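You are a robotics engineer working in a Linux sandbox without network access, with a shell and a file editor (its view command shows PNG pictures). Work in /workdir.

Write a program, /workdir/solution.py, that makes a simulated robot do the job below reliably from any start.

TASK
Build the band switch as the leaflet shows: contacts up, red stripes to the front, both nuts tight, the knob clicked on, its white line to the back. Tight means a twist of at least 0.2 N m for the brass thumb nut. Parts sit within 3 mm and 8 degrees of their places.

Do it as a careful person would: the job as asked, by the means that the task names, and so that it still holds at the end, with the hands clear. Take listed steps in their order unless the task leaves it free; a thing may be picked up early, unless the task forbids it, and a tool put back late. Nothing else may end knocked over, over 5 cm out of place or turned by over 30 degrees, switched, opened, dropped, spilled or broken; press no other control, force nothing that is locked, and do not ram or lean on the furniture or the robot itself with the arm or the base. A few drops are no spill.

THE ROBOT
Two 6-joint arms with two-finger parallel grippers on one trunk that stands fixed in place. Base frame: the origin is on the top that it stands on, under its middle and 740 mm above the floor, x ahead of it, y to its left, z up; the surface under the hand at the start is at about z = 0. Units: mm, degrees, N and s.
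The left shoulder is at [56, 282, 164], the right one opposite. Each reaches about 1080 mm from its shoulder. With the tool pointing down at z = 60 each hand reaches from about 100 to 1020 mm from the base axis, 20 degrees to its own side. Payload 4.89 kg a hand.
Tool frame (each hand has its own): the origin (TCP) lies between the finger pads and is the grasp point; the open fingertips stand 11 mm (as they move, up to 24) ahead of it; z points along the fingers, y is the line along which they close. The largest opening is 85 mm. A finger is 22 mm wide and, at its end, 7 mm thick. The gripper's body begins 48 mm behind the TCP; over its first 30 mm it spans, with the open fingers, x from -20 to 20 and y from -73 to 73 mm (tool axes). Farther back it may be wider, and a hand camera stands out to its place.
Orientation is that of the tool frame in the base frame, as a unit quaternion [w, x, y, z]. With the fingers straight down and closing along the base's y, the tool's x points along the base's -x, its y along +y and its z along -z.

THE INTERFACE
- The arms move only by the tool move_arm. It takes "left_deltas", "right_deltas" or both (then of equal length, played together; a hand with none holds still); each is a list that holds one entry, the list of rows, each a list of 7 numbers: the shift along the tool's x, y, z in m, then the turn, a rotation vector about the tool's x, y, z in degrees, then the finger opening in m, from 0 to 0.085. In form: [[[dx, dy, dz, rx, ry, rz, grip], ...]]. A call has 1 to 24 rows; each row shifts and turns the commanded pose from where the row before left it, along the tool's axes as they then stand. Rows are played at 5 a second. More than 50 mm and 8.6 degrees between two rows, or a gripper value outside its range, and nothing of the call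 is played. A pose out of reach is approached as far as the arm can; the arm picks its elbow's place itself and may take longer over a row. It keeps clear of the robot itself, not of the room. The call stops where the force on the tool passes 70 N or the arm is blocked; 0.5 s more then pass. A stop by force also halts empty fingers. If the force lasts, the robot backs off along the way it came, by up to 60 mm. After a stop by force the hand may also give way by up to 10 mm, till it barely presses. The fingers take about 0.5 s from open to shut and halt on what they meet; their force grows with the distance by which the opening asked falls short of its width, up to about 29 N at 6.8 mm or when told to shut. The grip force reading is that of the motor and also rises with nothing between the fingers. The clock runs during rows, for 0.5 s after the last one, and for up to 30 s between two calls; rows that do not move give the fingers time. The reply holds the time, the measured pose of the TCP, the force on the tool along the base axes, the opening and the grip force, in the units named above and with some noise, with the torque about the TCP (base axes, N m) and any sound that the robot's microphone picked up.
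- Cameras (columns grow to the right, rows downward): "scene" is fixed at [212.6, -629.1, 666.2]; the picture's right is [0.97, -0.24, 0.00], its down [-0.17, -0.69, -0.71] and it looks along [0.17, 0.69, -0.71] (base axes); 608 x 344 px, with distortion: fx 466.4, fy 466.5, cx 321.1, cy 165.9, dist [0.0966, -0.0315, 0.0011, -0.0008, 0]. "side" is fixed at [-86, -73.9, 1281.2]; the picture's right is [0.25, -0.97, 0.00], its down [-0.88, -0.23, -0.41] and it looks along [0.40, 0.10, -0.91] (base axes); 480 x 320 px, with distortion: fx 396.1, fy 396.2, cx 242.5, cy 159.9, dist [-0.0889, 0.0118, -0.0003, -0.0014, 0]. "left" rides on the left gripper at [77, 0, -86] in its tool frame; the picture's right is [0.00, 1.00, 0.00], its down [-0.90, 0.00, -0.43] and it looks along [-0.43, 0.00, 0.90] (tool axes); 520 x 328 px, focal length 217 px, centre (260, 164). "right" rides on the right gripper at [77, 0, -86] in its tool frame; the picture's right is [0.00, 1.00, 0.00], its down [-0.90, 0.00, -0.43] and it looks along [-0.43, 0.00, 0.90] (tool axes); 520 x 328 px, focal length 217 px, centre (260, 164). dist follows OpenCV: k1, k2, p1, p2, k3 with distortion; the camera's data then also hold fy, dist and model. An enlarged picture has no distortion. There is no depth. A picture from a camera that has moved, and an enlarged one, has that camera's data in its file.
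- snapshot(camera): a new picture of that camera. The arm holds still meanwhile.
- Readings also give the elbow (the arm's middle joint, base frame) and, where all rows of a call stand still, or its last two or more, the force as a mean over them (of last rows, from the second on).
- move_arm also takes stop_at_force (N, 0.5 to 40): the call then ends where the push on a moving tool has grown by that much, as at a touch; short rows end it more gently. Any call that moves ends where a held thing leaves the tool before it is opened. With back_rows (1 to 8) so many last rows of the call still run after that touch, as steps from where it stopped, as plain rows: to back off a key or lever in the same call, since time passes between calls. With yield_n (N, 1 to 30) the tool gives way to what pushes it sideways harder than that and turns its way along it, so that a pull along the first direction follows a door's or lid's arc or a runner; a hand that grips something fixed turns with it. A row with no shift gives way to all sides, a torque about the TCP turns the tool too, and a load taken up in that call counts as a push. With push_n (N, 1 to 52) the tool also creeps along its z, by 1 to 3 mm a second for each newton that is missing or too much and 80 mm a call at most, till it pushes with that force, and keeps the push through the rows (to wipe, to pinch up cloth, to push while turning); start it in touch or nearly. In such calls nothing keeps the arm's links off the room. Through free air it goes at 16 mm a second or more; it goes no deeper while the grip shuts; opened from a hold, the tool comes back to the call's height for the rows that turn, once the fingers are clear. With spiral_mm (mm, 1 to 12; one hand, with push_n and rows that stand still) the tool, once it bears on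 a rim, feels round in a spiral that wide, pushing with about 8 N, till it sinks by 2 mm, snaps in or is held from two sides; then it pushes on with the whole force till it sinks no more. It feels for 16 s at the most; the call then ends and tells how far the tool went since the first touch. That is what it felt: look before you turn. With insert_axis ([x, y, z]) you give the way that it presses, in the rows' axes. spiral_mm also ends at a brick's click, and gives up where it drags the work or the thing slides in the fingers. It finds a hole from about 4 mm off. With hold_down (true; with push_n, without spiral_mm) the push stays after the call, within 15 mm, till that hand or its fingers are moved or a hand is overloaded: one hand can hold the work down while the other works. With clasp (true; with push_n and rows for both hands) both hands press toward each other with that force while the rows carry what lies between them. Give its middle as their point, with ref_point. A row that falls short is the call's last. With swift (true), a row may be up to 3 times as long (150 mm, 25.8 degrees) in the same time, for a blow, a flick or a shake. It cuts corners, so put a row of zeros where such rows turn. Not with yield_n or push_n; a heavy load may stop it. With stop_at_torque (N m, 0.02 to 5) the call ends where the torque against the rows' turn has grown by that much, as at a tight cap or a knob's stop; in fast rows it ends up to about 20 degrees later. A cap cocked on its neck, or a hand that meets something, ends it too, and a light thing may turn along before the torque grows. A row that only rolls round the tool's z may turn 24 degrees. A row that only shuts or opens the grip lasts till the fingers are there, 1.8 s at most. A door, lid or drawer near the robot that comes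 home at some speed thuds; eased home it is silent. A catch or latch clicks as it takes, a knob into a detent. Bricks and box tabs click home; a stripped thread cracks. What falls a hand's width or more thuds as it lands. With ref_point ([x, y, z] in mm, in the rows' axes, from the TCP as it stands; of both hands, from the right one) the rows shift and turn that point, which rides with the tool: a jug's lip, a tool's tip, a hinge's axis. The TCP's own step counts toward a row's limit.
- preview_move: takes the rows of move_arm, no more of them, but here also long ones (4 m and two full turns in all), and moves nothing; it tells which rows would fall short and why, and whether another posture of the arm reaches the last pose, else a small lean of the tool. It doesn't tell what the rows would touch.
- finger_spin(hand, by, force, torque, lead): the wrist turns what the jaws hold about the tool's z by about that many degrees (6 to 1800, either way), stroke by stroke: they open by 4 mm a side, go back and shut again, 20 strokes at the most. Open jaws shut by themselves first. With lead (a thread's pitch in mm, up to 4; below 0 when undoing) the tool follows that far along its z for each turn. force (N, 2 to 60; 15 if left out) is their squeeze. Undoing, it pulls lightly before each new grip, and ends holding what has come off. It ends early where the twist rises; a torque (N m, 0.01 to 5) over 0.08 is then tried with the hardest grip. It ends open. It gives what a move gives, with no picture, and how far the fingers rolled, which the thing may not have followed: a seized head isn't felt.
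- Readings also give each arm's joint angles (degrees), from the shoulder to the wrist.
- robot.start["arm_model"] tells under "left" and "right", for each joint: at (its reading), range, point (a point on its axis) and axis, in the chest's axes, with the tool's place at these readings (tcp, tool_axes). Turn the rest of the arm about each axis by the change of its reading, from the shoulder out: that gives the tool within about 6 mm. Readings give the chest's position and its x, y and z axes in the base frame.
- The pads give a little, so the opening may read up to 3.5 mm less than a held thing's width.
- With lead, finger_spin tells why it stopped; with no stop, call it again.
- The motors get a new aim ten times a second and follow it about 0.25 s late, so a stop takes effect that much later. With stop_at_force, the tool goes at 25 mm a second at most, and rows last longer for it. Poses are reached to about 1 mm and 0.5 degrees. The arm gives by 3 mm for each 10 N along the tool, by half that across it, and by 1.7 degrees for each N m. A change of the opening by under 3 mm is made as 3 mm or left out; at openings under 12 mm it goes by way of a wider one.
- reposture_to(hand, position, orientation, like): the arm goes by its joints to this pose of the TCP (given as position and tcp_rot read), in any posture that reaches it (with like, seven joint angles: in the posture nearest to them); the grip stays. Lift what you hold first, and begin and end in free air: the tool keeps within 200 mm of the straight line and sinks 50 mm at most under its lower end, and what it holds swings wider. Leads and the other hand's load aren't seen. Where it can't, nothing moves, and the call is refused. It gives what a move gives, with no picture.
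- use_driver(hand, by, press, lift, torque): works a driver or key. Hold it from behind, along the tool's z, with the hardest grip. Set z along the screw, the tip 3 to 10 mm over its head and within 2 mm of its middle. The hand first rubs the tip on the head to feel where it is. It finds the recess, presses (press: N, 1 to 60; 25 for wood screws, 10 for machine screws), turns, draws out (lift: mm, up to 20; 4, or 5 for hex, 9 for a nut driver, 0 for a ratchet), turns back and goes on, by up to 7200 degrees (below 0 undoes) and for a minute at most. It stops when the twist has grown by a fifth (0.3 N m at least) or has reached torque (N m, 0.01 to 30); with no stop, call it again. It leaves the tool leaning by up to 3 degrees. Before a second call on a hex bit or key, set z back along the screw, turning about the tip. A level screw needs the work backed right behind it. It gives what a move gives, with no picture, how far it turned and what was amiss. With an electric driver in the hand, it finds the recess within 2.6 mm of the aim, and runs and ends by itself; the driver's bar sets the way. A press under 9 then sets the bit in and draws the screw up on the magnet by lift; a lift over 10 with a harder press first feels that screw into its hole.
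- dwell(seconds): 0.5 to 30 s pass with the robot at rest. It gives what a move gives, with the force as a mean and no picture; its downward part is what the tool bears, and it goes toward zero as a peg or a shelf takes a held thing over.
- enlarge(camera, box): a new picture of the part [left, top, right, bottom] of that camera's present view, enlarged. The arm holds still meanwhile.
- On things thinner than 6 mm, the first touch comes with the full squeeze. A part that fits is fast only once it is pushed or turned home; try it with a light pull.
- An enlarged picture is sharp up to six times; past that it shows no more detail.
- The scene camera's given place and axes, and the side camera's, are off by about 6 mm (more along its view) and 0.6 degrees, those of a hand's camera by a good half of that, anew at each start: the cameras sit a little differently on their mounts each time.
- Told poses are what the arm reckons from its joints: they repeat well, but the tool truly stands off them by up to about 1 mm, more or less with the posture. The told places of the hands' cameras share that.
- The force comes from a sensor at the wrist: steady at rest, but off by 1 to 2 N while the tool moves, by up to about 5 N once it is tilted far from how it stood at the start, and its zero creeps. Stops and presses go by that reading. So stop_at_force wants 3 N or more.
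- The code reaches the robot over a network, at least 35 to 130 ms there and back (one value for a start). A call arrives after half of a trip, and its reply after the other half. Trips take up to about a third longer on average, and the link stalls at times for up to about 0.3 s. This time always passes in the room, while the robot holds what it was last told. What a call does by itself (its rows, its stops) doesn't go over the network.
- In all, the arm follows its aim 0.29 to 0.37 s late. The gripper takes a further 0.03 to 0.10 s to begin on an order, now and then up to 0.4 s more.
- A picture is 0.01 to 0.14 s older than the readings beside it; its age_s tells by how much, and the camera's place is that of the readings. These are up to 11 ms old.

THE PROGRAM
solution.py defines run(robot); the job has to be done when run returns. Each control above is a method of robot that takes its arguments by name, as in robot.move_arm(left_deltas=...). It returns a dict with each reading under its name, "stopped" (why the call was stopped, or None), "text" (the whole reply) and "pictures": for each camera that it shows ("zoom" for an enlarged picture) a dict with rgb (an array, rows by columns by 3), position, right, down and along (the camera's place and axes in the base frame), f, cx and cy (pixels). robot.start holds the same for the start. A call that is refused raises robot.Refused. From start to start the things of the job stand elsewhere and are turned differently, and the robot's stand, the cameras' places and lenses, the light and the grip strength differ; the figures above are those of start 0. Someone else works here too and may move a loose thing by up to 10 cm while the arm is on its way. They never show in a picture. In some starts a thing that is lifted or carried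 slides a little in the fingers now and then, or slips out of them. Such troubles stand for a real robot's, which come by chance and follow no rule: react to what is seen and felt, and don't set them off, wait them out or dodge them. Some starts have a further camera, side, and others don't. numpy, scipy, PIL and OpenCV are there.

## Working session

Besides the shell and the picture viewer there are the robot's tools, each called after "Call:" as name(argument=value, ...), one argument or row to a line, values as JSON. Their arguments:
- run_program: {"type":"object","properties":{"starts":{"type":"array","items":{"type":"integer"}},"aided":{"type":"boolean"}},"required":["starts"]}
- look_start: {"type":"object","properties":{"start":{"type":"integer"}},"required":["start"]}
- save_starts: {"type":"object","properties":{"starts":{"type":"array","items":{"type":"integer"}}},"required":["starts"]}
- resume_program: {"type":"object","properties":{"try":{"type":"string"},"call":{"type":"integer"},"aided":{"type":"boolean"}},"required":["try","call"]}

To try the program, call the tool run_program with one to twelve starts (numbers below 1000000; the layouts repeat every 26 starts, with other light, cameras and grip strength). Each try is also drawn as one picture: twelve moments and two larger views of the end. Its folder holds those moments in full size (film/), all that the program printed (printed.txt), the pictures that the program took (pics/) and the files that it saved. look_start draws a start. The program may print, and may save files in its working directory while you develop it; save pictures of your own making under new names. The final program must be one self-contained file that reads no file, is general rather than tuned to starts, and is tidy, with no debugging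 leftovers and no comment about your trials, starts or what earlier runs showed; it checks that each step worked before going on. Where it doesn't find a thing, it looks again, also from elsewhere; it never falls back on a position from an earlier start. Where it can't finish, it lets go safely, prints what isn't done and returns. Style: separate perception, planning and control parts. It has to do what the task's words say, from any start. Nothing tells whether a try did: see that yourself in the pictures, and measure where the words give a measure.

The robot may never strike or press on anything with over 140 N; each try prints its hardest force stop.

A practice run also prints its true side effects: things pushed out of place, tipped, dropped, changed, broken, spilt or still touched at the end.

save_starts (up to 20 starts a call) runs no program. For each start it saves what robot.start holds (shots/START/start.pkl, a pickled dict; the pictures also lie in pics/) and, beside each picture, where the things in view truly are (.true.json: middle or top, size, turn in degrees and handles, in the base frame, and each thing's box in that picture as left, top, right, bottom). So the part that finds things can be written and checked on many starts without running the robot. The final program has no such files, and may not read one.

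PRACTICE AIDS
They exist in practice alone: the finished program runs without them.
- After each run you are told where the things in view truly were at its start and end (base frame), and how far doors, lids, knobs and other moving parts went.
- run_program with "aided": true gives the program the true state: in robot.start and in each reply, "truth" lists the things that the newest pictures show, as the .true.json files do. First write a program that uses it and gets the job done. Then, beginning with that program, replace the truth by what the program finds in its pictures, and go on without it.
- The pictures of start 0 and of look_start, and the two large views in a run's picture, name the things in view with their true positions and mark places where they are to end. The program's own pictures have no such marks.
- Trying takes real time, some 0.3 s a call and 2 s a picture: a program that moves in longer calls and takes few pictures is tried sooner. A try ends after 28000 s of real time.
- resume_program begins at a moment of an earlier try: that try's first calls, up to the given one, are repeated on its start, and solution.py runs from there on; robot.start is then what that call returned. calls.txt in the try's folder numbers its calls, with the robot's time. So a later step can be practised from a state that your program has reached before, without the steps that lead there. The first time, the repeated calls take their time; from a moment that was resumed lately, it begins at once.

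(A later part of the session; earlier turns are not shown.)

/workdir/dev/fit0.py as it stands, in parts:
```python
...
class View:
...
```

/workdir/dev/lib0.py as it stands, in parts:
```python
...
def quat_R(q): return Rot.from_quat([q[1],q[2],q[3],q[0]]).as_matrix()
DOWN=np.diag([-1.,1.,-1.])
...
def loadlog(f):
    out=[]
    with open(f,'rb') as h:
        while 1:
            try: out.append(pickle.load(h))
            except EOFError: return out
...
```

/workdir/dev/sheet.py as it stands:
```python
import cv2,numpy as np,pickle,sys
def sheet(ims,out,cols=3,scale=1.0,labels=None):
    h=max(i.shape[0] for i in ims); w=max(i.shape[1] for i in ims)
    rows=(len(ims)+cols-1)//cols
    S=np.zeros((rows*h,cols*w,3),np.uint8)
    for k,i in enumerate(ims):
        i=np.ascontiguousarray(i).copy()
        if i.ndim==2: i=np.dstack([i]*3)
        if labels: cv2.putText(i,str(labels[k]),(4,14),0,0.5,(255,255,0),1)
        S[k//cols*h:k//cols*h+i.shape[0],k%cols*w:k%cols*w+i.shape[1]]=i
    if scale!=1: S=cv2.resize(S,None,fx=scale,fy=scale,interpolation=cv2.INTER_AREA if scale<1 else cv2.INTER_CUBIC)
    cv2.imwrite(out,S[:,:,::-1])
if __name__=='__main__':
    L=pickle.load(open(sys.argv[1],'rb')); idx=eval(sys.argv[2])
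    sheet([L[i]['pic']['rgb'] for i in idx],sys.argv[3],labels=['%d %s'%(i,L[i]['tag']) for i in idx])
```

View /workdir/pics/a.png

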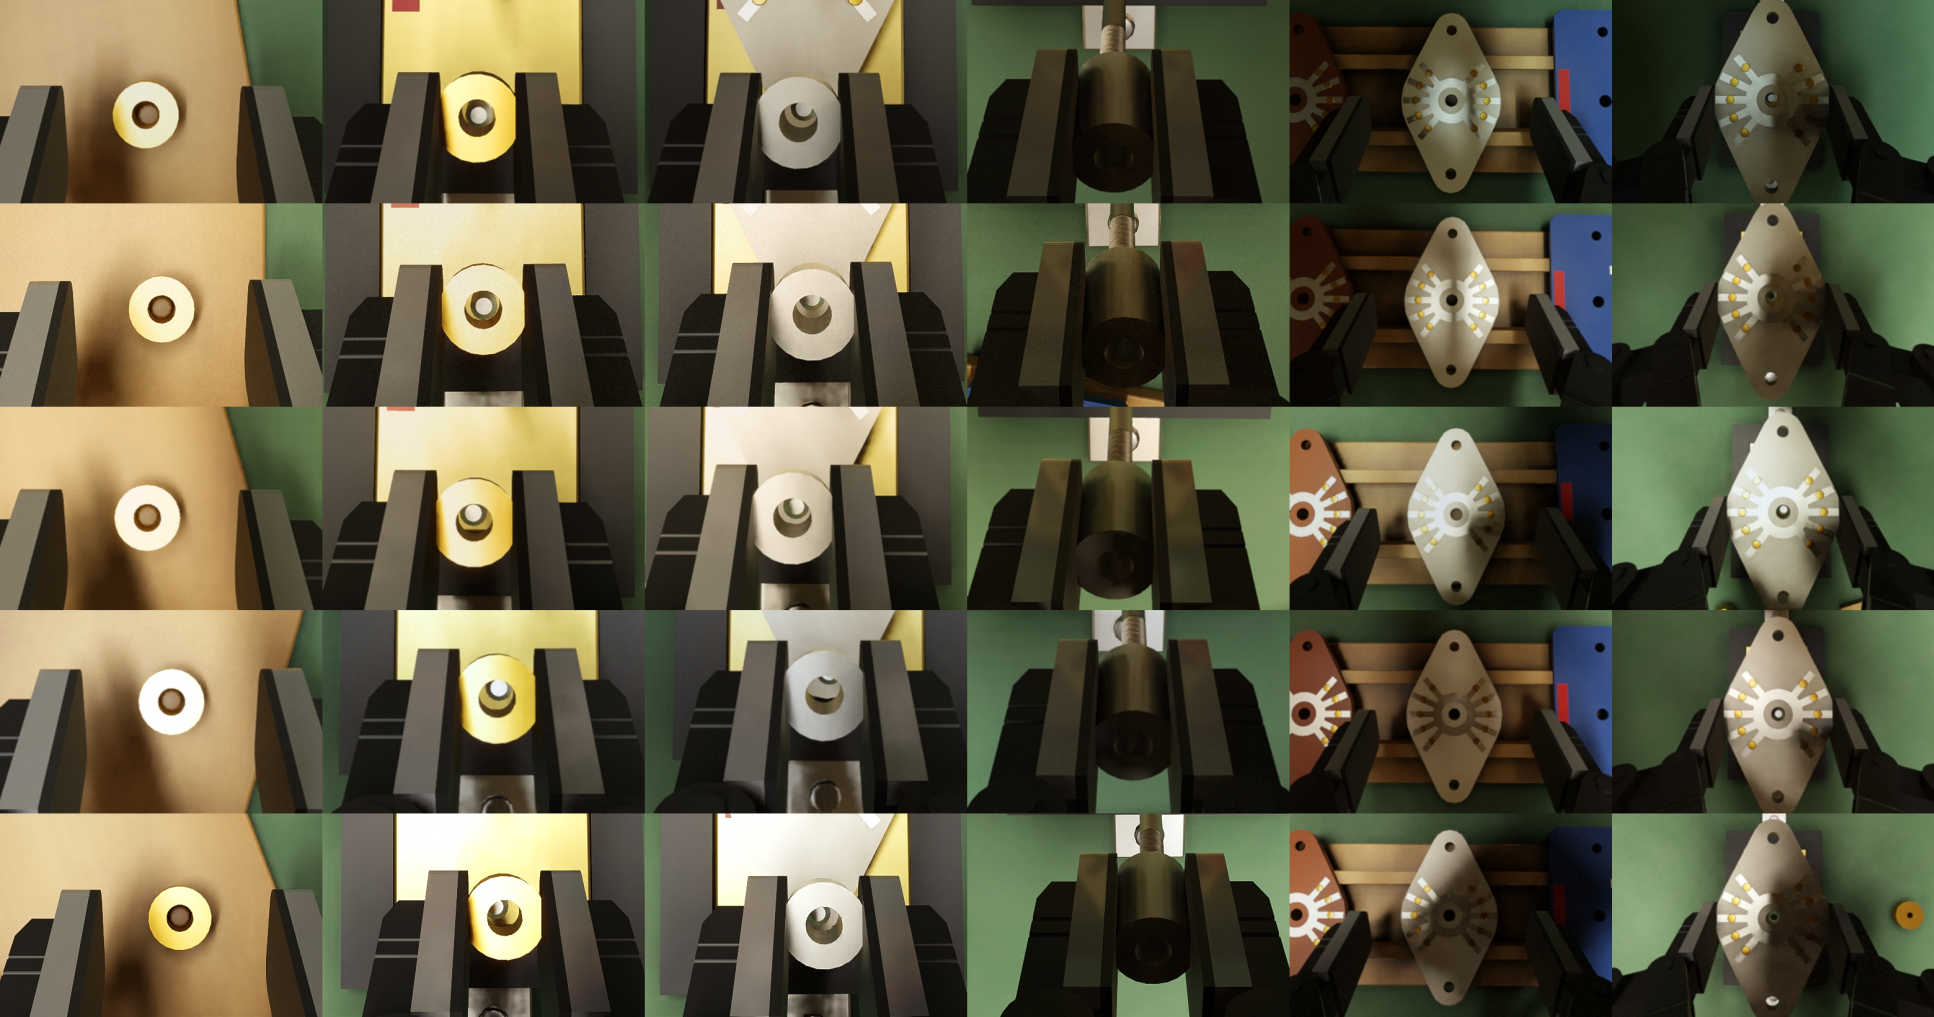

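View /workdir/pics/b.png

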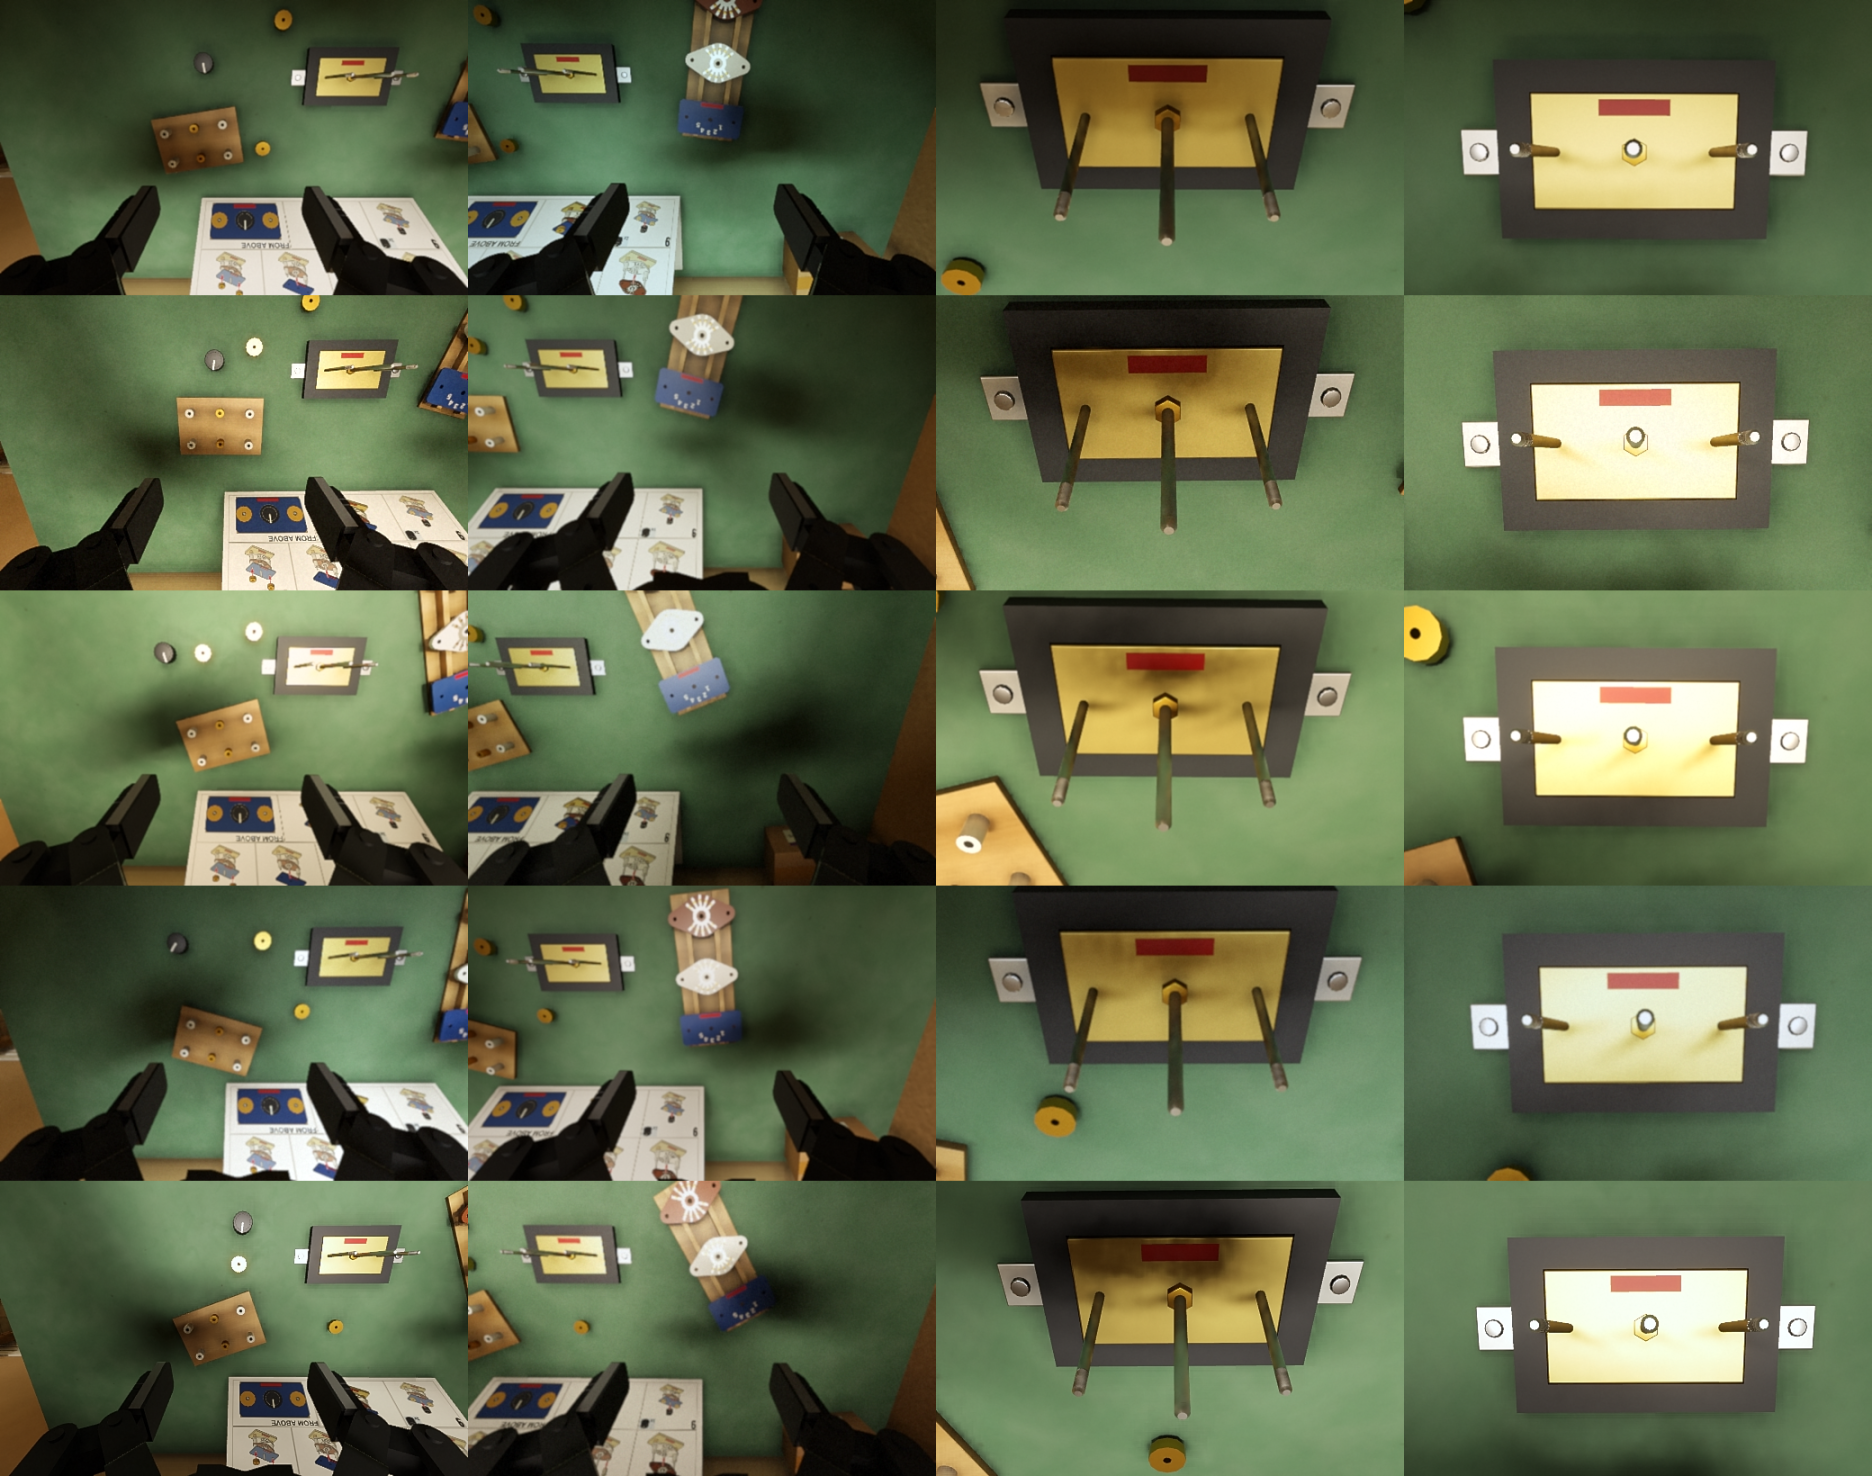

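```bash
cd /workdir; cat > dev/v1.py <<'E'
from fit0 import *
np.set_printoptions(suppress=True,linewidth=200)
for s in (0,1,2,3,7,11,19):
    S=pickle.load(open('shots/%d/start.pkl'%s,'rb'))
    for side in ('left','right'):
        p=S['pictures'][side]; R=quat_R(S[side+'_tcp_rot']); A=np.stack([p['right'],p['down'],p['along']],1)
        print(s,side,(R.T@(p['position']-np.array(S[side+'_position']))).round(1),(R.T@A)[:,2].round(4),p['f'],p['cx'],p['cy'],p['rgb'].shape)
print([k for k in S]); print({k:v for k,v in p.items() if k!='rgb'})
print([(j['at'],j['range']) for j in S['arm_model']['right']['joints']] if 'joints' in S['arm_model']['right'] else S['arm_model']['right'])
L=loadlog('runs/012_start3/log.pkl')
for l in L[4:22]:
    r=l['last'];sd=l['side']; e=Rot.from_matrix(quat_R(r[sd+'_tcp_rot'])@DOWN).as_euler('ZYX',degrees=True)
    v=View(l)
    print(sd,e.round(1),r[sd+'_joint angles'],r[sd+'_tcp_rot'],Rot.from_matrix(v.R.T@quat_R(r[sd+'_tcp_rot'])).as_rotvec(degrees=True).round(2),r[sd+'_contact_force'])
print({k:v for k,v in L[1]['pic'].items() if k!='rgb'},L[1]['box'])
E
PYTHONPATH=$PYTHONPATH:dev python dev/v1.py; ls runs/012_start3 runs/012_start3/pics | head -20; head -5 runs/012_start3/calls.txt
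```

```text
0 left [ 77.1  -0.3 -85.6] [-0.43   -0.0012  0.9028] 217.4 260.0 164.0 (328, 520, 3)
0 right [ 75.4   0.5 -86.1] [-0.4308 -0.0003  0.9025] 217.4 260.0 164.0 (328, 520, 3)
1 left [ 77.5  -0.2 -85.6] [-0.429   0.0007  0.9033] 217.4 260.0 164.0 (328, 520, 3)
1 right [ 75.6  -1.3 -86.1] [-0.4285  0.      0.9035] 217.4 260.0 164.0 (328, 520, 3)
2 left [ 77.1  -0.3 -86.1] [-0.4308  0.0002  0.9024] 217.4 260.0 164.0 (328, 520, 3)
2 right [ 76.7   0.8 -86.3] [-0.4299  0.0002  0.9029] 217.4 260.0 164.0 (328, 520, 3)
3 left [ 76.1   0.5 -86.1] [-0.4305 -0.0003  0.9026] 217.4 260.0 164.0 (328, 520, 3)
3 right [ 78.    0.5 -86.2] [-0.4301 -0.0009  0.9027] 217.4 260.0 164.0 (328, 520, 3)
7 left [ 76.9  -0.7 -85.6] [-0.4308 -0.0002  0.9024] 217.4 260.0 164.0 (328, 520, 3)
7 right [ 76.1   1.5 -85.8] [-0.431  -0.0008  0.9024] 217.4 260.0 164.0 (328, 520, 3)
11 left [ 77.9   0.2 -85.5] [-0.4308  0.0002  0.9024] 217.4 260.0 164.0 (328, 520, 3)
11 right [ 76.5  -0.7 -86.2] [-0.4306  0.0012  0.9025] 217.4 260.0 164.0 (328, 520, 3)
19 left [ 76.4   0.4 -85.8] [-0.4307 -0.0007  0.9025] 217.4 260.0 164.0 (328, 520, 3)
19 right [ 78.2   0.2 -86.2] [-0.4304 -0.0001  0.9026] 217.4 260.0 164.0 (328, 520, 3)
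['stopped', 'text', 'time', 'left_position', 'left_tcp_rot', 'left_contact_force', 'left_ft_torque', 'left_finger_gap', 'left_gripper_force', 'left_joint angles', 'left_elbow', 'right_position', 'right_tcp_rot', 'right_contact_force', 'right_ft_torque', 'right_finger_gap', 'right_gripper_force', 'right_joint angles', 'right_elbow', 'chest position', 'chest axes', 'pictures', 'arm_model']
{'position': array([ 498.7, -226.2,  432.2]), 'right': array([0.0005, 1.    , 0.0001]), 'down': array([ 0.9026, -0.0006,  0.4304]), 'along': array([ 0.4304, -0.0001, -0.9026]), 'f': 217.4, 'cx': 260.0, 'cy': 164.0, 'age_s': 0.041}
{'at': [6.49, 5.86, 0.0, 83.95, 89.84, 89.99, 6.5], 'range': [[-170.0, 170.0], [-95.0, 112.0], [0.0, 0.0], [2.0, 164.0], [-66.0, 273.0], [-170.0, 170.0], [-175.0, 175.0]], 'point': [[60.0, -420.0, 0.0], [44.4, -282.9, 0.0], [44.4, -282.9, 0.0], [102.4, -408.1, 422.8], [491.8, -363.9, 424.1], [477.5, -237.7, 424.1], [576.9, -226.4, 324.1]], 'axis': [[0.0, 0.0, 1.0], [-0.1129, 0.9936, 0.0], [0.0, 0.0, 0.0], [-0.1129, 0.9936, 0.0], [0.1129, -0.9936, 0.0], [-0.9936, -0.1129, -0.0005], [0.0004, 0.0002, -1.0]], 'slides': [False, False, False, False, False, False, False], 'tcp': [577.0, -226.3, 182.1], 'tool_axes': [[-1.0, 0.0002, -0.0004], [0.0002, 1.0, 0.0002], [0.0004, 0.0002, -1.0]]}
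left [ -0.  -17.9   0.1] [48.5, -7.8, 0.0, 128.9, 133.1, 103.4, 47.2] [0.156, 0.0, 0.988, 0.001] [-0.01  0.01  0.06] [1.1, -1.2, -0.7]
left [90.  22.1  0.1] [16.0, -22.1, 0.0, 139.4, 123.7, 68.8, 107.3] [0.136, 0.694, -0.694, 0.135] [-0.08  0.01  0.06] [0.2, 1.2, -0.2]
left [ 0.  15.1  0.1] [30.9, 7.6, 0.0, 110.9, 105.4, 82.5, 30.0] [-0.131, 0.0, 0.991, 0.001] [ 0.    0.01 -0.03] [-0.5, 1.5, 0.4]
left [-90.   22.2   0. ] [52.4, 15.3, 0.0, 97.9, 95.3, 103.2, -35.5] [-0.136, 0.694, 0.694, 0.136] [-0.03  0.1   0.05] [1.1, -1.8, -0.4]
right [  0.1 -17.9  -0. ] [56.7, 5.3, 0.0, 115.6, 131.0, 104.9, 55.3] [0.156, -0.001, 0.988, 0.0] [ 0.01 -0.01 -0.03] [-0.5, -0.5, -0.1]
right [90.  22.2 -0.2] [57.8, 27.4, 0.0, 80.5, 88.8, 101.7, -30.2] [0.135, 0.694, -0.694, 0.137] [ 0.03 -0.1  -0.01] [0.4, 0.8, -1.4]
right [ 0.  14.8  0.1] [39.7, 17.2, 0.0, 99.1, 104.9, 80.6, 38.7] [-0.129, 0.0, 0.992, 0.001] [-0.06  0.05  0.02] [-0.3, 0.0, 0.5]
right [-90.1  22.1  -0.1] [32.1, -7.7, 0.0, 131.4, 135.9, 71.5, 124.2] [-0.136, 0.694, 0.693, 0.135] [0.13 0.08 0.03] [-1.1, -0.7, -0.2]
right [-89.8  30.    0. ] [2.1, 5.7, 0.0, 136.4, 143.3, 60.0, 92.4] [-0.183, 0.682, 0.684, 0.183] [ 0.08 -0.   -0.07] [-1.1, -1.7, 0.6]
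right [-89.8  30.    0. ] [2.3, -3.7, 0.0, 131.1, 128.7, 60.1, 92.6] [-0.183, 0.682, 0.684, 0.183] [ 0.06  0.06 -0.11] [-0.8, -1.1, -0.4]
right [-89.8  30.    0. ] [30.4, -1.2, 0.0, 137.5, 152.6, 64.5, 124.1] [-0.183, 0.682, 0.684, 0.183] [ 0.06  0.05 -0.08] [-0.7, -1.2, 0.1]
right [-90.  30.   0.] [29.7, -7.9, 0.0, 134.4, 142.4, 64.3, 123.3] [-0.183, 0.683, 0.683, 0.183] [0.02 0.05 0.05] [-0.6, -0.8, 0.3]
right [89.8  0.   0.2] [22.7, 3.8, 0.0, 131.0, 134.6, 90.0, -67.2] [-0.001, -0.706, 0.708, 0.001] [-0.08 -0.03  0.03] [-0.4, -0.2, 0.1]
right [89.8  0.   0.2] [22.6, -3.8, 0.0, 125.1, 121.2, 90.0, -67.2] [-0.001, -0.706, 0.708, 0.001] [-0.03 -0.07  0.04] [-0.4, -0.3, -0.7]
right [89.8  0.   0.2] [51.0, 15.9, 0.0, 106.2, 122.0, 89.9, -38.9] [-0.001, -0.706, 0.708, 0.001] [-0.08 -0.06  0.04] [0.0, -0.2, -0.2]
right [89.8  0.   0.2] [51.0, 12.7, 0.0, 102.5, 115.1, 89.9, -38.9] [-0.001, -0.706, 0.708, 0.001] [-0.1  -0.06  0.03] [0.2, -0.1, 0.2]
left [-108.9   30.     0.2] [41.5, -4.4, 0.0, 142.2, 125.5, 117.5, -64.4] [-0.149, 0.786, 0.561, 0.211] [ 0.1  -0.    0.05] [1.0, -3.0, -0.3]
left [-108.8   30.     0.4] [41.6, -12.9, 0.0, 136.7, 111.5, 117.5, -64.3] [-0.148, 0.786, 0.562, 0.212] [-0.03 -0.04 -0.04] [1.2, -3.2, -1.0]
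{'position': array([ 314. , -139.1,  355.6]), 'right': array([ 0.0004,  1.    , -0.0012]), 'down': array([ 0.9531, -0.    ,  0.3027]), 'along': array([ 0.3027, -0.0013, -0.9531]), 'f': 434.8, 'cx': 260.0, 'cy': 328.0, 'age_s': 0.119} [130, 0, 390, 164]
runs/012_start3:
calls.txt
film
film.png
log.pkl
pics
printed.txt
solution.py

runs/012_start3/pics:
000_left.json
000_left.png
000_right.json
000_right.png
000_scene.json
000_scene.png
000_side.json
000_side.png
003_right.json
003_right.png
1 1.4 s move_arm
2 2.9 s move_arm
3 2.9 s snapshot
4 3.0 s enlarge
5 3.0 s enlarge
```

```bash
mkdir -p /workdir/src; cd /workdir; cat > src/a_geometry.py <<'E'
"""Builds the band switch: spacers, wafers, dial plate, thumb nuts and knob, in the leaflet's order.

Units are mm, degrees and N, in the robot's base frame. The file has four parts: the parts' shapes,
perception (edge models fitted to hand camera pictures), planning (grasps and views) and control.
"""
from dataclasses import dataclass, field

import cv2
import numpy as np
from scipy.optimize import least_squares
from scipy.spatial.transform import Rotation

# ======================================================================================== shapes

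UP = np.array([0., 0., 1.])
TOOL_DOWN = np.diag([-1., 1., -1.])


def vec(*values):
    return np.array(values, float)


def euler(yaw=0., pitch=0., roll=0.):
    return Rotation.from_euler('ZYX', [yaw, pitch, roll], degrees=True).as_matrix()


def spin(rotvec):
    return Rotation.from_rotvec(rotvec, degrees=True).as_matrix()


def wrap(angle):
    return (angle + 180.) % 360. - 180.


def norm(v, axis=None):
    return np.linalg.norm(v, axis=axis)


@dataclass
class Pose:
    p: np.ndarray
    R: np.ndarray = field(default_factory=lambda: np.eye(3))

    def __matmul__(self, other):
        return Pose(self.at(other.p), self.R @ other.R)

    def at(self, points):
        return np.asarray(points, float) @ self.R.T + self.p

    def inverse(self):
        return Pose(-self.R.T @ self.p, self.R.T)

    def shifted(self, by):
        return Pose(self.p + by, self.R)

    @property
    def yaw(self):
        return np.degrees(np.arctan2(self.R[1, 0], self.R[0, 0]))

    @property
    def tilt(self):
        return np.degrees(np.arccos(np.clip(self.R[2, 2], -1, 1)))


def arc(x, y, z, radius, count, start=0., end=360.):
    """Edge samples, each a row of point and tangent."""
    a = np.radians(start + (end - start) * (np.arange(count) + .5) / count)
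    return np.c_[x + radius * np.cos(a), y + radius * np.sin(a), z + 0 * a, -np.sin(a), np.cos(a), 0 * a]


def line(a, b, count):
    a, b = vec(*a), vec(*b)
    t = (np.arange(count)[:, None] + .5) / count
    return np.c_[a + t * (b - a), np.tile((b - a) / norm(b - a), (count, 1))]


def box(x, y, z, half_x, half_y, pitch, corner=2.):
    sides = []
    for s in (-1, 1):
        reach_x, reach_y = half_x - corner, half_y - corner
        sides.append(line((x + s * half_x, y - reach_y, z), (x + s * half_x, y + reach_y, z), int(2 * half_y / pitch)))
        sides.append(line((x - reach_x, y + s * half_y, z), (x + reach_x, y + s * half_y, z), int(2 * half_x / pitch)))
    return np.vstack(sides)


@dataclass(eq=False)
class Kind:
    """A kind of part. Its origin is the middle of its underside; x points to the switch's back."""
    name: str
    width: float
    length: float
    height: float
    face: np.ndarray
    bore: float = 0.
    period: float = 0.

    @property
    def flat(self):
        return self.length > self.width

    def edges(self, eye):
        """The edges that an eye at this point of the part's own frame sees."""
        if self.flat:
            return self.face
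        radius, off_axis = self.width / 2, norm(eye[:2])
        near, far = (self.height, 0.) if eye[2] > self.height / 2 else (0., self.height)
        end_on = not 0 < eye[2] < self.height
        found = [self.face if near else arc(0, 0, near, radius, 48)] if end_on else []
        for z in ([far] if end_on else [near, far]):
            rim = arc(0, 0, z, radius, 48)
            found.append(rim[rim[:, :2] @ eye[:2] > radius * (radius + 3)])
        if end_on and self.bore:
            rim = arc(0, 0, far, self.bore, 32)
            through = rim[:, :2] + (eye[:2] - rim[:, :2]) * (near - far) / (eye[2] - far)
            found.append(rim[norm(through, 1) < self.bore - .3])
        if off_axis > 4 * radius:
            for s in (-1, 1):
                a = np.arctan2(eye[1], eye[0]) + s * np.arccos(radius / off_axis)
                x, y = radius * np.cos(a), radius * np.sin(a)
                found.append(line((x, y, 0), (x, y, self.height), 12))
        return np.vstack(found)


ROD_Y, ROD_TOP, SHAFT_TOP = 40., 90., 103.


def holes(z, middle):
    return [arc(0, 0, z, middle, 14)] + [arc(0, s * ROD_Y, z, 3., 14) for s in (-1, 1)]


def wafer_face():
    z, slope = 5., np.arcsin(18 / ROD_Y)
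    c, s, a = np.cos(slope), np.sin(slope), np.degrees(slope)
    flanks = [line((i * 28 * c, j * 28 * s, z), (i * 10 * c, j * (ROD_Y + 10 * s), z), 12)
              for i in (-1, 1) for j in (-1, 1)]
    ends = [arc(0, ROD_Y, z, 10, 10, a, 180 - a), arc(0, -ROD_Y, z, 10, 10, a - 180, -a)]
    waist = [arc(0, 0, z, 28, 6, -a, a), arc(0, 0, z, 28, 6, 180 - a, 180 + a)]
    return np.vstack(flanks + ends + waist + holes(z, 3.5))


def tube_face(radius, bore, z):
    return np.vstack([arc(0, 0, z, radius, 48), arc(0, 0, z, bore, 32)])


BRASS_SPACER = Kind('short brass spacer', 14, 14, 14, tube_face(7, 3, 14), bore=3)
LONG_SPACER = Kind('long white spacer', 14, 14, 20, tube_face(7, 3, 20), bore=3)
WHITE_WAFER = Kind('white wafer', 56, 100, 5, wafer_face(), period=180)
BROWN_WAFER = Kind('brown wafer', 56, 100, 5, wafer_face(), period=180)
DIAL = Kind('dial plate', 56, 106, 3, np.vstack([box(0, 0, 3, 28, 53, 3, corner=5)] + holes(3, 3.5)), period=360)
NUT = Kind('thumb nut', 25.5, 25.5, 13, tube_face(12.75, 2.8, 13), bore=2.8)
KNOB = Kind('knob', 29.4, 29.4, 22, arc(0, 0, 22, 14.7, 60), period=360)
FRAME = Kind('switch frame', 90, 140, 14, np.vstack([
    box(0, 0, 12, 45, 70, 6), box(0, 0, 14, 28.5, 51.5, 4), box(-22, 0, 14, 4, 18, 3, corner=1)]), period=360)
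POST_TIPS = np.vstack([arc(0, -ROD_Y, ROD_TOP, 1.5, 16), arc(0, ROD_Y, ROD_TOP, 1.5, 16), arc(0, 0, SHAFT_TOP, 1.8, 16)])


E
cat > src/b_perception.py <<'E'
# ==================================================================================== perception

CAMERA_MOUNT = Pose(vec(77, 0, -86), np.array([[0, -.9026, -.4305], [1, 0, 0], [0, -.4305, .9026]]))


class View:
    """A hand camera picture with the tool's pose; the mount is the camera's pose on the tool."""

    def __init__(self, picture, tcp, mount):
        told = Rotation.from_matrix(np.stack([picture[k] for k in ('right', 'down', 'along')], 1)).as_matrix()
        self.tool = Pose(tcp, told @ CAMERA_MOUNT.R.T)
        self.camera = self.tool @ mount
        self.rgb, self.f, self.centre = picture['rgb'], picture['f'], vec(picture['cx'], picture['cy'])
        self.tones = cv2.GaussianBlur(np.sqrt(self.rgb.astype(np.float32) + 4), (0, 0), .8)

    def project(self, points):
        d = (points - self.camera.p) @ self.camera.R
        return d[..., :2] / np.maximum(d[..., 2:], 1.) * self.f + self.centre

    def shows(self, pixels, margin=3):
        return np.all((pixels > margin) & (pixels < vec(*self.rgb.shape[1::-1]) - margin), -1)

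    def scale(self, point):
        """Pixels for each mm at this point."""
        return self.f / max((point - self.camera.p) @ self.camera.R[:, 2], 1.)

    def sample(self, pixels):
        q = (pixels - .5).astype(np.float32)
        return cv2.remap(self.tones, q[..., 0], q[..., 1], cv2.INTER_LINEAR, borderMode=cv2.BORDER_REPLICATE)

    def colours(self, points):
        return np.maximum(self.sample(self.project(points)[None])[0] ** 2 - 4, 1.)


def stitch(tiles):
    """Joins enlarged pictures from one camera pose into one picture."""
    f = tiles[0]['f']
    spans = [(-vec(t['cx'], t['cy']) * f / t['f'], vec(*t['rgb'].shape[1::-1]) * f / t['f']) for t in tiles]
    low = np.min([corner for corner, _ in spans], 0)
    size = tuple(int(n) for n in np.max([corner + extent for corner, extent in spans], 0) - low)
    rgb = np.zeros((size[1], size[0], 3), np.uint8)
    for tile, (corner, _) in zip(tiles, spans):
        k = f / tile['f']
        shift = corner - low + (k - 1) / 2
        cv2.warpAffine(tile['rgb'], np.array([[k, 0, shift[0]], [0, k, shift[1]]]), size, rgb,
                       cv2.INTER_LINEAR, cv2.BORDER_TRANSPARENT)
    return dict(tiles[0], rgb=rgb, cx=-low[0], cy=-low[1])


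def edge_field(view, grid, step):
    """Edge direction (as a doubled angle) and strength on a level grid of points."""
    pixels = view.project(grid)
    blur = max(.7, .8 / (step * view.scale(grid.mean((0, 1)))))
    tones = cv2.GaussianBlur(view.sample(pixels), (0, 0), blur)
    gx, gy = (cv2.Sobel(tones, cv2.CV_32F, *d) / 8 for d in ((1, 0), (0, 1)))
    along, across, power = (gx * gx - gy * gy).sum(2), 2 * (gx * gy).sum(2), (gx * gx + gy * gy).sum(2)
    seen = view.shows(pixels)
    return np.dstack([along, across]) * (seen / (power + .03))[..., None].astype(np.float32), seen


def search(views, edges, middle, half, step, yaws=(0,), least=.4, most=8, apart=12.):
    """Level poses about middle (x, y, z of the part's origin) at which the edges match the views best."""
    reach = int(norm(edges[:, :2], 1).max() / step) + 2
    xs, ys = (c + step * np.arange(-n, n + 1) for c, n in zip(middle, (np.ones(2) * half / step).astype(int) + reach))
    grid = np.stack([*np.meshgrid(xs, ys), np.full((len(ys), len(xs)), middle[2] + np.median(edges[:, 2]))], -1)
    fields, seen = zip(*(edge_field(view, grid, step) for view in views))
    mean = (np.sum(fields, 0) / np.maximum(np.sum(seen, 0), 1)[..., None]).astype(np.float32)
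    best, best_yaw = None, None
    for yaw in yaws:
        points, tangents = edges[:, :3] @ euler(yaw).T, edges[:, 3:] @ euler(yaw).T
        doubled = 2 * np.arctan2(tangents[:, 1], tangents[:, 0])
        template = np.zeros((2 * reach + 1, 2 * reach + 1, 2), np.float32)
        cells = np.round(points[:, :2] / step).astype(int) + reach
        np.add.at(template, (cells[:, 1], cells[:, 0]), -np.c_[np.cos(doubled), np.sin(doubled)] / len(edges))
        score = cv2.matchTemplate(mean, template, cv2.TM_CCORR)
        if best is None:
            best, best_yaw = score, np.full(score.shape, float(yaw))
        best_yaw[score > best] = yaw
        best = np.maximum(best, score)
    found = []
    while len(found) < most and best.max() > least:
        i, j = np.unravel_index(best.argmax(), best.shape)
        found.append(Pose(vec(xs[j + reach], ys[i + reach], middle[2]), euler(best_yaw[i, j])))
        cv2.circle(best, (int(j), int(i)), int(apart / step), -1., -1)
    return found


def match_edges(view, pose, edges, reach):
    """For each model edge the nearest strong picture edge within reach (mm): points, pixels, normals, gaps."""
    points = pose.at(edges[:, :3])
    pixels = view.project(points)
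    tangent = view.project(points + .05 * edges[:, 3:] @ pose.R.T) - pixels
    tangent /= norm(tangent, 1)[:, None] + 1e-9
    normal = tangent[:, ::-1] * (1, -1)
    span = max(reach * view.scale(points.mean(0)), 1.5)
    steps = np.arange(-np.ceil(2 * span) - 3, np.ceil(2 * span) + 4) / 2
    across = pixels[:, None] + steps[:, None] * normal[:, None]
    profile = np.mean([view.sample(across + k * tangent[:, None]) for k in (-1.5, 0, 1.5)], 0)
    slope = norm(profile[:, 4:] - profile[:, :-4], 2) / 2
    steps = steps[2:-2]
    peak = (slope[:, 1:-1] >= slope[:, :-2]) & (slope[:, 1:-1] >= slope[:, 2:])
    i = np.argmax(peak * np.sqrt(slope[:, 1:-1]) * np.exp(-.7 * (steps[1:-1] / span) ** 2), 1) + 1
    a, b, c = (slope[np.arange(len(i)), i + k] for k in (-1, 0, 1))
    gap = steps[i] + .5 * np.clip(.5 * (a - c) / np.minimum(a - 2 * b + c, -1e-6), -1, 1)
    shown = view.shows(pixels)
    good = shown & (b >= a) & (b >= c) & (b > .15)
    return Matches(edges[good, :3], (pixels + gap[:, None] * normal)[good], normal[good], gap[good], shown.sum())


@dataclass
class Matches:
    points: np.ndarray
    pixels: np.ndarray
    normals: np.ndarray
    gaps: np.ndarray
    shown: int

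    def misfit(self, view, pose):
        return ((view.project(pose.at(self.points)) - self.pixels) * self.normals).sum(1)


def agreement(views, pose, edges_for):
    """The share of a model's edges that the pictures bear out."""
    hits = shown = total = 0
    for view in views:
        edges = edges_for(pose.inverse().at(view.camera.p))
        matches = match_edges(view, pose, edges, .8)
        hits += (abs(matches.gaps) < max(1., .3 * view.scale(pose.p))).sum()
        shown, total = shown + matches.shown, max(total, len(edges))
    return hits / max(shown, .7 * total)


def fit(views, pose, edges_for, freedom, reaches, axes=np.eye(3), pivot=vec(0, 0, 0)):
    """Refines a pose. Freedom: the likely shifts along, and turns about, the given axes (0 for none)."""
    freedom = vec(*freedom)
    free, centre = freedom > 0, pose.at(pivot)

    def moved(x):
        change = np.zeros(6)
        change[free] = x * freedom[free]
        turn = spin(axes @ change[3:])
        return Pose(centre + axes @ change[:3] + turn @ (pose.p - centre), turn @ pose.R)

    x = np.zeros(free.sum())
    for reach in reaches:
        now = moved(x)
        matched = [(view, match_edges(view, now, edges_for(now.inverse().at(view.camera.p)), reach)) for view in views]

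        def residuals(x):
            trial = moved(x)
            gaps = np.concatenate([m.misfit(view, trial) / view.scale(centre) for view, m in matched]) / (reach / 4)
            return np.r_[np.sign(gaps) * np.sqrt(np.log1p(gaps ** 2)), x]

        x = least_squares(residuals, x, diff_step=1e-3, max_nfev=15).x
    return moved(x)


def calibrate(views, frame):
    """The camera's mount and the frame's pose from views of the frame from several sides."""
    matched = []
    for view in views:
        found = search([view], FRAME.face, frame.p, 25, 1., frame.yaw + np.arange(-6, 7, 2), least=.25, most=1)
        if found:
            pose = fit([view], found[0], FRAME.edges, (5, 5, 10, 1, 1, 3), (4, 2, 1))
            matched.append((view, match_edges(view, pose, FRAME.face, 1.)))
    if len(matched) < 3:
        return None

    def unpack(x):
        return CAMERA_MOUNT @ Pose(x[:3], spin(x[3:6])), Pose(frame.p + (x[6], x[7], 0), euler(frame.yaw + x[8]))

    def residuals(x):
        mount, pose = unpack(x)
        for view, _ in matched:
            view.camera = view.tool @ mount
        return np.concatenate([m.misfit(view, pose) for view, m in matched] + [x * (.03, .03, .03, .3, .3, .3, 0, 0, 0)])

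    x = least_squares(residuals, np.zeros(9), loss='soft_l1').x
    edges = np.vstack([FRAME.face, POST_TIPS])
    for reach in (1.5, .8, .8):
        residuals(x)
        matched = [(view, match_edges(view, unpack(x)[1], edges, reach)) for view, _ in matched]
        x = least_squares(residuals, x, loss='cauchy', f_scale=.5).x
    residuals(x)
    mount, pose = unpack(x)
    return (mount, pose) if agreement([view for view, _ in matched], pose, FRAME.edges) > .6 else None


E
cat > dev/dv.py <<'E'
import sys,glob,pickle,json,time
sys.path.insert(0,'dev')
from sheet import sheet
for f in sorted(glob.glob('src/[a-z]_*.py')): exec(compile(open(f).read(),f,'exec'))
np.set_printoptions(suppress=True,linewidth=200,precision=2)
def loadlog(f):
    out=[]
    with open(f,'rb') as h:
        while 1:
            try: o=pickle.load(h); out+=o if isinstance(o,list) else [o]
            except EOFError: return out
def mk(l,mount=CAMERA_MOUNT): return View(l['pic'],np.array(l['last'][l['side']+'_position']),mount)
def draw(v,*sets):
    im=v.rgb.copy()
    for P in sets:
        for u in v.project(P):
            if np.abs(u).max()<5000: cv2.circle(im,(int(u[0]*16-8),int(u[1]*16-8)),14,(255,0,255),-1,cv2.LINE_AA,4)
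    return im
def over(v,pose,kind): return pose.at(kind.edges(pose.inverse().at(v.camera.p))[:,:3])
def ortho(v,pose,hx,hy,res,z):
    X,Y=np.meshgrid(np.arange(-hx,hx+1e-6,res),np.arange(-hy,hy+1e-6,res))
    uv=(v.project(pose.at(np.stack([X,Y,0*X+z],-1)))-.5).astype(np.float32)
    return cv2.remap(v.rgb,uv[...,0],uv[...,1],cv2.INTER_CUBIC)
E
cat > dev/t1.py <<'E'
from dv import *
M={}
for s in (3,4,7,10,18,20):
    L=loadlog('runs/012_start%d/log.pkl'%s)
    fr=[t for l in L for t in l['r']['truth'] if t['name']=='switch frame'][0]
    t=time.time()
    f0=search([mk(L[0])],FRAME.face,vec(320,0,0),(200,250),2.,np.arange(0,180,4),least=.2,most=2)
    print(s,fr['centre'],[(f.p,round(f.yaw)) for f in f0],round(time.time()-t,1))
    for side,idx in (('left',range(4,8)),('right',range(8,12))):
        V=[mk(L[i]) for i in idx]; t=time.time()
        mount,pose=calibrate(V,Pose(vec(*fr['centre'][:2],0)+(4,-5,0),euler(2)))
        M[s,side]=(mount.p,mount.R,pose.p,pose.R)
        d=CAMERA_MOUNT.inverse()@mount
        e=np.vstack([FRAME.face,POST_TIPS])
        print(' ',side,pose.p,round(pose.yaw,2),mount.p-CAMERA_MOUNT.p,Rotation.from_matrix(d.R).as_rotvec(degrees=True),round(agreement(V,pose,FRAME.edges),2),round(time.time()-t,1),
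          np.array([fit([v],pose,lambda _:e,(2,2,0,0,0,0),(1,.6)).p[:2]-pose.p[:2] for v in V]).ravel())
pickle.dump(M,open('dev/mounts.pkl','wb'))
E
PYTHONPATH=$PYTHONPATH:dev python dev/t1.py
```

```text
3 [300.0, 50.0, 55.0] [(array([300.,  52.,   0.]), 0), (array([300.,  66.,   0.]), 0)] 0.2
  left [300.02  50.05   0.  ] -0.0 [3.39 1.19 1.19] [ 0.47 -0.15 -0.06] 0.93 0.2 [-0.29  0.    0.09  0.41 -0.01 -0.02  0.12 -0.18]
  right [299.81  50.07   0.  ] -0.37 [-0.3  -4.99 -3.65] [-0.05  0.21  0.1 ] 0.87 0.2 [-0.65 -0.08  0.01 -0.03  0.06  0.15 -0.02 -0.1 ]
4 [300.0, 50.0, 55.0] [(array([300.,  50.,   0.]), 0), (array([300.,  66.,   0.]), 0)] 0.2
  left [299.89  50.13   0.  ] 0.05 [-3.39 -0.32  6.04] [ 0.26  0.17 -0.27] 0.94 0.2 [-0.05  0.07  0.01  0.03  0.01 -0.12  0.01 -0.04]
  right [299.76  50.02   0.  ] 0.09 [-0.91  1.78  5.16] [ 0.29  0.06 -0.18] 0.95 0.2 [-0.03  0.1   0.06  0.02 -0.03 -0.03  0.02 -0.11]
7 [300.0, 50.0, 55.0] [(array([298.,  50.,   0.]), 0), (array([298.,  32.,   0.]), 0)] 0.2
  left [299.81  49.85   0.  ] 0.07 [-0.85 -0.05 -1.86] [-0.08  0.   -0.2 ] 0.95 0.2 [-0.14  0.06  0.01 -0.11  0.12  0.06 -0.11  0.01]
  right [300.13  49.98   0.  ] 0.1 [-2.75 -0.31  3.69] [0.41 0.26 0.34] 0.97 0.2 [ 0.04  0.04  0.06 -0.16 -0.    0.12 -0.06 -0.06]
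10 [300.0, 0.0, 55.0] [(array([300.,   0.,   0.]), 0), (array([300.,  16.,   0.]), 0)] 0.2
  left [300.22   0.38   0.  ] 0.06 [-1.61 -2.5   2.94] [ 0.42 -0.14 -0.04] 0.95 0.2 [-0.06 -0.01  0.02  0.07 -0.    0.    0.04 -0.05]
  right [299.06  -0.53   0.  ] -0.34 [-0.84  1.92  3.18] [ 0.21 -0.02 -0.04] 0.95 0.2 [-0.24 -0.17 -0.04 -0.02  0.23  0.15 -0.04 -0.04]
18 [300.0, 50.0, 55.0] [(array([294.,  54.,   0.]), 0), (array([294.,  68.,   0.]), 0)] 0.2
  left [300.45  49.97   0.  ] 0.26 [ 1.59 -1.    1.27] [ 0.06 -0.14 -0.15] 0.9 0.2 [-0.46  0.17  0.07  0.05  0.08 -0.01 -0.02 -0.21]
  right [300.12  50.17   0.  ] 0.09 [-3.47 -0.53  2.19] [-0.29 -0.4   0.08] 0.94 0.2 [-0.05  0.01  0.07  0.04 -0.01  0.01  0.03 -0.1 ]
20 [300.0, 50.0, 55.0] [(array([300.,  56.,   0.]), 0), (array([300.,  40.,   0.]), 0)] 0.2
  left [299.98  50.61   0.  ] 0.11 [-1.86  1.58  2.49] [ 0.14  0.01 -0.28] 0.95 0.2 [-0.06 -0.03  0.01  0.1   0.03  0.03  0.08 -0.08]
  right [299.45  50.13   0.  ] 0.07 [ 1.3  -2.8  -1.33] [-0.03 -0.4   0.12] 0.98 0.2 [ 0.07 -0.04 -0.05 -0.12  0.03  0.   -0.05  0.14]
```

```bash
cd /workdir; cat > dev/t2.py <<'E'
from dv import *
M=pickle.load(open('dev/mounts.pkl','rb'))
ims=[]
for s in (3,4,7,10,18,20):
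    L=loadlog('runs/012_start%d/log.pkl'%s)
    for i,kind,name in ((12,BRASS_SPACER,'short brass spacer'),(16,BRASS_SPACER,'short brass spacer'),(20,WHITE_WAFER,'white wafer'),(24,LONG_SPACER,'long white spacer'),(28,LONG_SPACER,'long white spacer'),(32,NUT,'brass thumb nut'),(33,NUT,'brass thumb nut'),(34,KNOB,'pointer knob')):
        l=L[i]; m=M[s,l['side']]; v=mk(l,Pose(m[0],m[1]))
        t=min([t for t in l['r']['truth'] if t['name']==name],key=lambda t:norm(vec(*t['centre'][:2])-(v.tool.p+v.tool.R[:,2]*20)[:2]))
        c=vec(*t['centre'][:2],t['foot_top_z'][0])
        f=search([v],kind.face,c+(3,-2,0),20,.7 if kind.flat else .35,t['yaw']+90+np.arange(-12,13,2) if kind.flat else (0,),most=1,least=.2)
        p=fit([v],f[0],kind.edges,(2,2,0,0,0,3*kind.flat),(1.5,.8,.5))
        q=fit([v],p,kind.edges,(2,2,5,3*kind.flat,3*kind.flat,3*kind.flat),(1,.8,.5))
        print(s,i,kind.name[:5],p.p-c,round(agreement([v],p,kind.edges),2),q.p-c,round(q.tilt,1),round(agreement([v],q,kind.edges),2),round(wrap(p.yaw-t['yaw']-90),1) if kind.flat else '')
        if s==3 and i in (20,28,32,34): ims.append(draw(v,over(v,p,kind)))
sheet(ims,'pics/a.png',cols=2,scale=1.5)
E
PYTHONPATH=$PYTHONPATH:dev python dev/t2.py
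```

```text
3 12 short [ 0.01 -0.38  0.  ] 0.91 [-0.04 -0.3   1.47] 0.0 0.91 
3 16 short [ 0.53 -0.29  0.  ] 0.97 [ 0.53 -0.32  0.05] 0.0 0.97 
3 20 white [ 0.22 -0.35  0.  ] 1.0 [ 0.26 -0.29  0.71] 0.6 1.0 0.0
3 24 long  [-0.06 -0.47  0.  ] 0.89 [-0.12 -0.36  1.46] 0.0 0.87 
3 28 long  [ 0.56 -0.34  0.  ] 0.97 [ 0.57 -0.53  0.33] 0.0 0.97 
3 32 thumb [ 0.2  -0.59  0.  ] 0.64 [ 1.67 -0.47 -2.9 ] 0.0 0.77 
3 33 thumb [ 0.4  -0.14  0.  ] 0.77 [ 1.42 -0.06 -2.01] 0.0 0.83 
3 34 knob [-0.51 -0.44  0.  ] 0.63 [-1.12 -0.36  1.13] 0.0 0.59 
4 12 short [-0.21  0.08  0.  ] 0.84 [-0.2   0.13  0.55] 0.0 0.84 
4 16 short [-0.13 -0.35  0.  ] 0.98 [-0.13 -0.1  -0.45] 0.0 0.98 
4 20 white [0.24 0.12 0.  ] 1.0 [0.26 0.16 0.52] 0.4 1.0 0.4
4 24 long  [ 0.53 -0.22  0.  ] 0.89 [ 0.54 -0.14  0.93] 0.0 0.88 
4 28 long  [-0.71  0.31  0.  ] 0.98 [-0.71  0.09  0.36] 0.0 0.99 
4 32 thumb [0.1 0.4 0. ] 0.73 [ 1.4   0.37 -2.46] 0.0 0.78 
4 33 thumb [0.38 0.46 0.  ] 0.7 [ 1.89  0.44 -2.94] 0.0 0.73 
4 34 knob [-0.53  0.33  0.  ] 0.6 [ 0.05  0.29 -1.08] 0.0 0.62 
7 12 short [0.44 0.27 0.  ] 0.92 [0.44 0.3  0.32] 0.0 0.91 
7 16 short [-0.65  0.21  0.  ] 0.98 [-0.65  0.22 -0.02] 0.0 0.98 
7 20 white [-0.11 -0.55  0.  ] 0.73 [ 0.06 -0.45  1.25] 0.8 0.9 -0.3
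7 24 long  [-0.38  0.27  0.  ] 0.92 [-0.38  0.34  0.86] 0.0 0.94 
7 28 long  [-0.19  0.41  0.  ] 1.0 [-0.19  0.4   0.01] 0.0 1.0 
7 32 thumb [-0.17  0.44  0.  ] 0.74 [ 1.08  0.43 -2.48] 0.0 0.76 
7 33 thumb [-0.17  0.02  0.  ] 0.69 [ 1.3   0.05 -2.94] 0.0 0.86 
7 34 knob [-0.39  0.12  0.  ] 0.76 [-0.55  0.14  0.33] 0.0 0.72 
10 12 short [-1.22 -0.26  0.  ] 0.86 [-1.19 -0.15  1.44] 0.0 0.84 
10 16 short [-1.19 -0.6   0.  ] 0.98 [-1.19 -0.59 -0.01] 0.0 0.98 
10 20 white [0.39 0.13 0.  ] 0.96 [0.32 0.2  0.9 ] 0.7 0.96 -0.1
10 24 long  [-1.31 -0.22  0.  ] 0.83 [-1.28 -0.1   1.42] 0.0 0.83 
10 28 long  [-0.53 -0.4   0.  ] 0.89 [-0.53 -0.54  0.24] 0.0 0.88 
10 32 thumb [-0.67 -1.18  0.  ] 0.75 [ 0.69 -1.18 -2.65] 0.0 0.82 
10 33 thumb [-1.27 -0.09  0.  ] 0.81 [-0.07 -0.1  -2.37] 0.0 0.84 
10 34 knob [-1.08 -0.39  0.  ] 0.62 [-1.4  -0.36  0.62] 0.0 0.62 
18 12 short [ 0.39 -0.35  0.  ] 0.87 [ 0.34 -0.25  1.56] 0.0 0.88 
18 16 short [0.51 0.18 0.  ] 0.96 [ 0.51  0.32 -0.25] 0.0 0.95 
18 20 white [ 1.14 -0.15  0.  ] 0.73 [1.28 0.03 1.38] 1.3 0.88 0.1
18 24 long  [ 0.12 -0.42  0.  ] 0.93 [ 0.1  -0.27  1.97] 0.0 0.94 
18 28 long  [-0.19 -0.17  0.  ] 0.98 [-0.19 -0.31  0.26] 0.0 0.98 
18 32 thumb [0.62 0.52 0.  ] 0.83 [ 1.5   0.54 -1.69] 0.0 0.84 
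18 33 thumb [0.46 0.08 0.  ] 0.77 [ 1.64  0.16 -2.3 ] 0.0 0.78 
18 34 knob [-0.47  0.29  0.  ] 0.59 [-0.74  0.3   0.64] 0.0 0.59 
20 12 short [ 0.03 -0.15  0.  ] 0.86 [ 0.03 -0.13  0.26] 0.0 0.86 
20 16 short [-1.08  0.28  0.  ] 0.98 [-1.08  0.25  0.04] 0.0 0.98 
20 20 white [0.14 0.78 0.  ] 0.98 [0.22 0.7  0.65] 0.7 0.95 -0.1
20 24 long  [-0.14 -0.06  0.  ] 0.86 [-0.15 -0.    0.71] 0.0 0.86 
20 28 long  [-0.32  0.06  0.  ] 0.98 [-0.32 -0.09  0.26] 0.0 0.99 
20 32 thumb [-0.06  0.26  0.  ] 0.77 [ 1.22  0.34 -2.46] 0.0 0.78 
20 33 thumb [-0.13 -0.08  0.  ] 0.75 [ 1.19  0.01 -2.57] 0.0 0.82 
20 34 knob [-0.46 -0.27  0.  ] 0.64 [-1.19 -0.23  1.43] 0.0 0.67 
```

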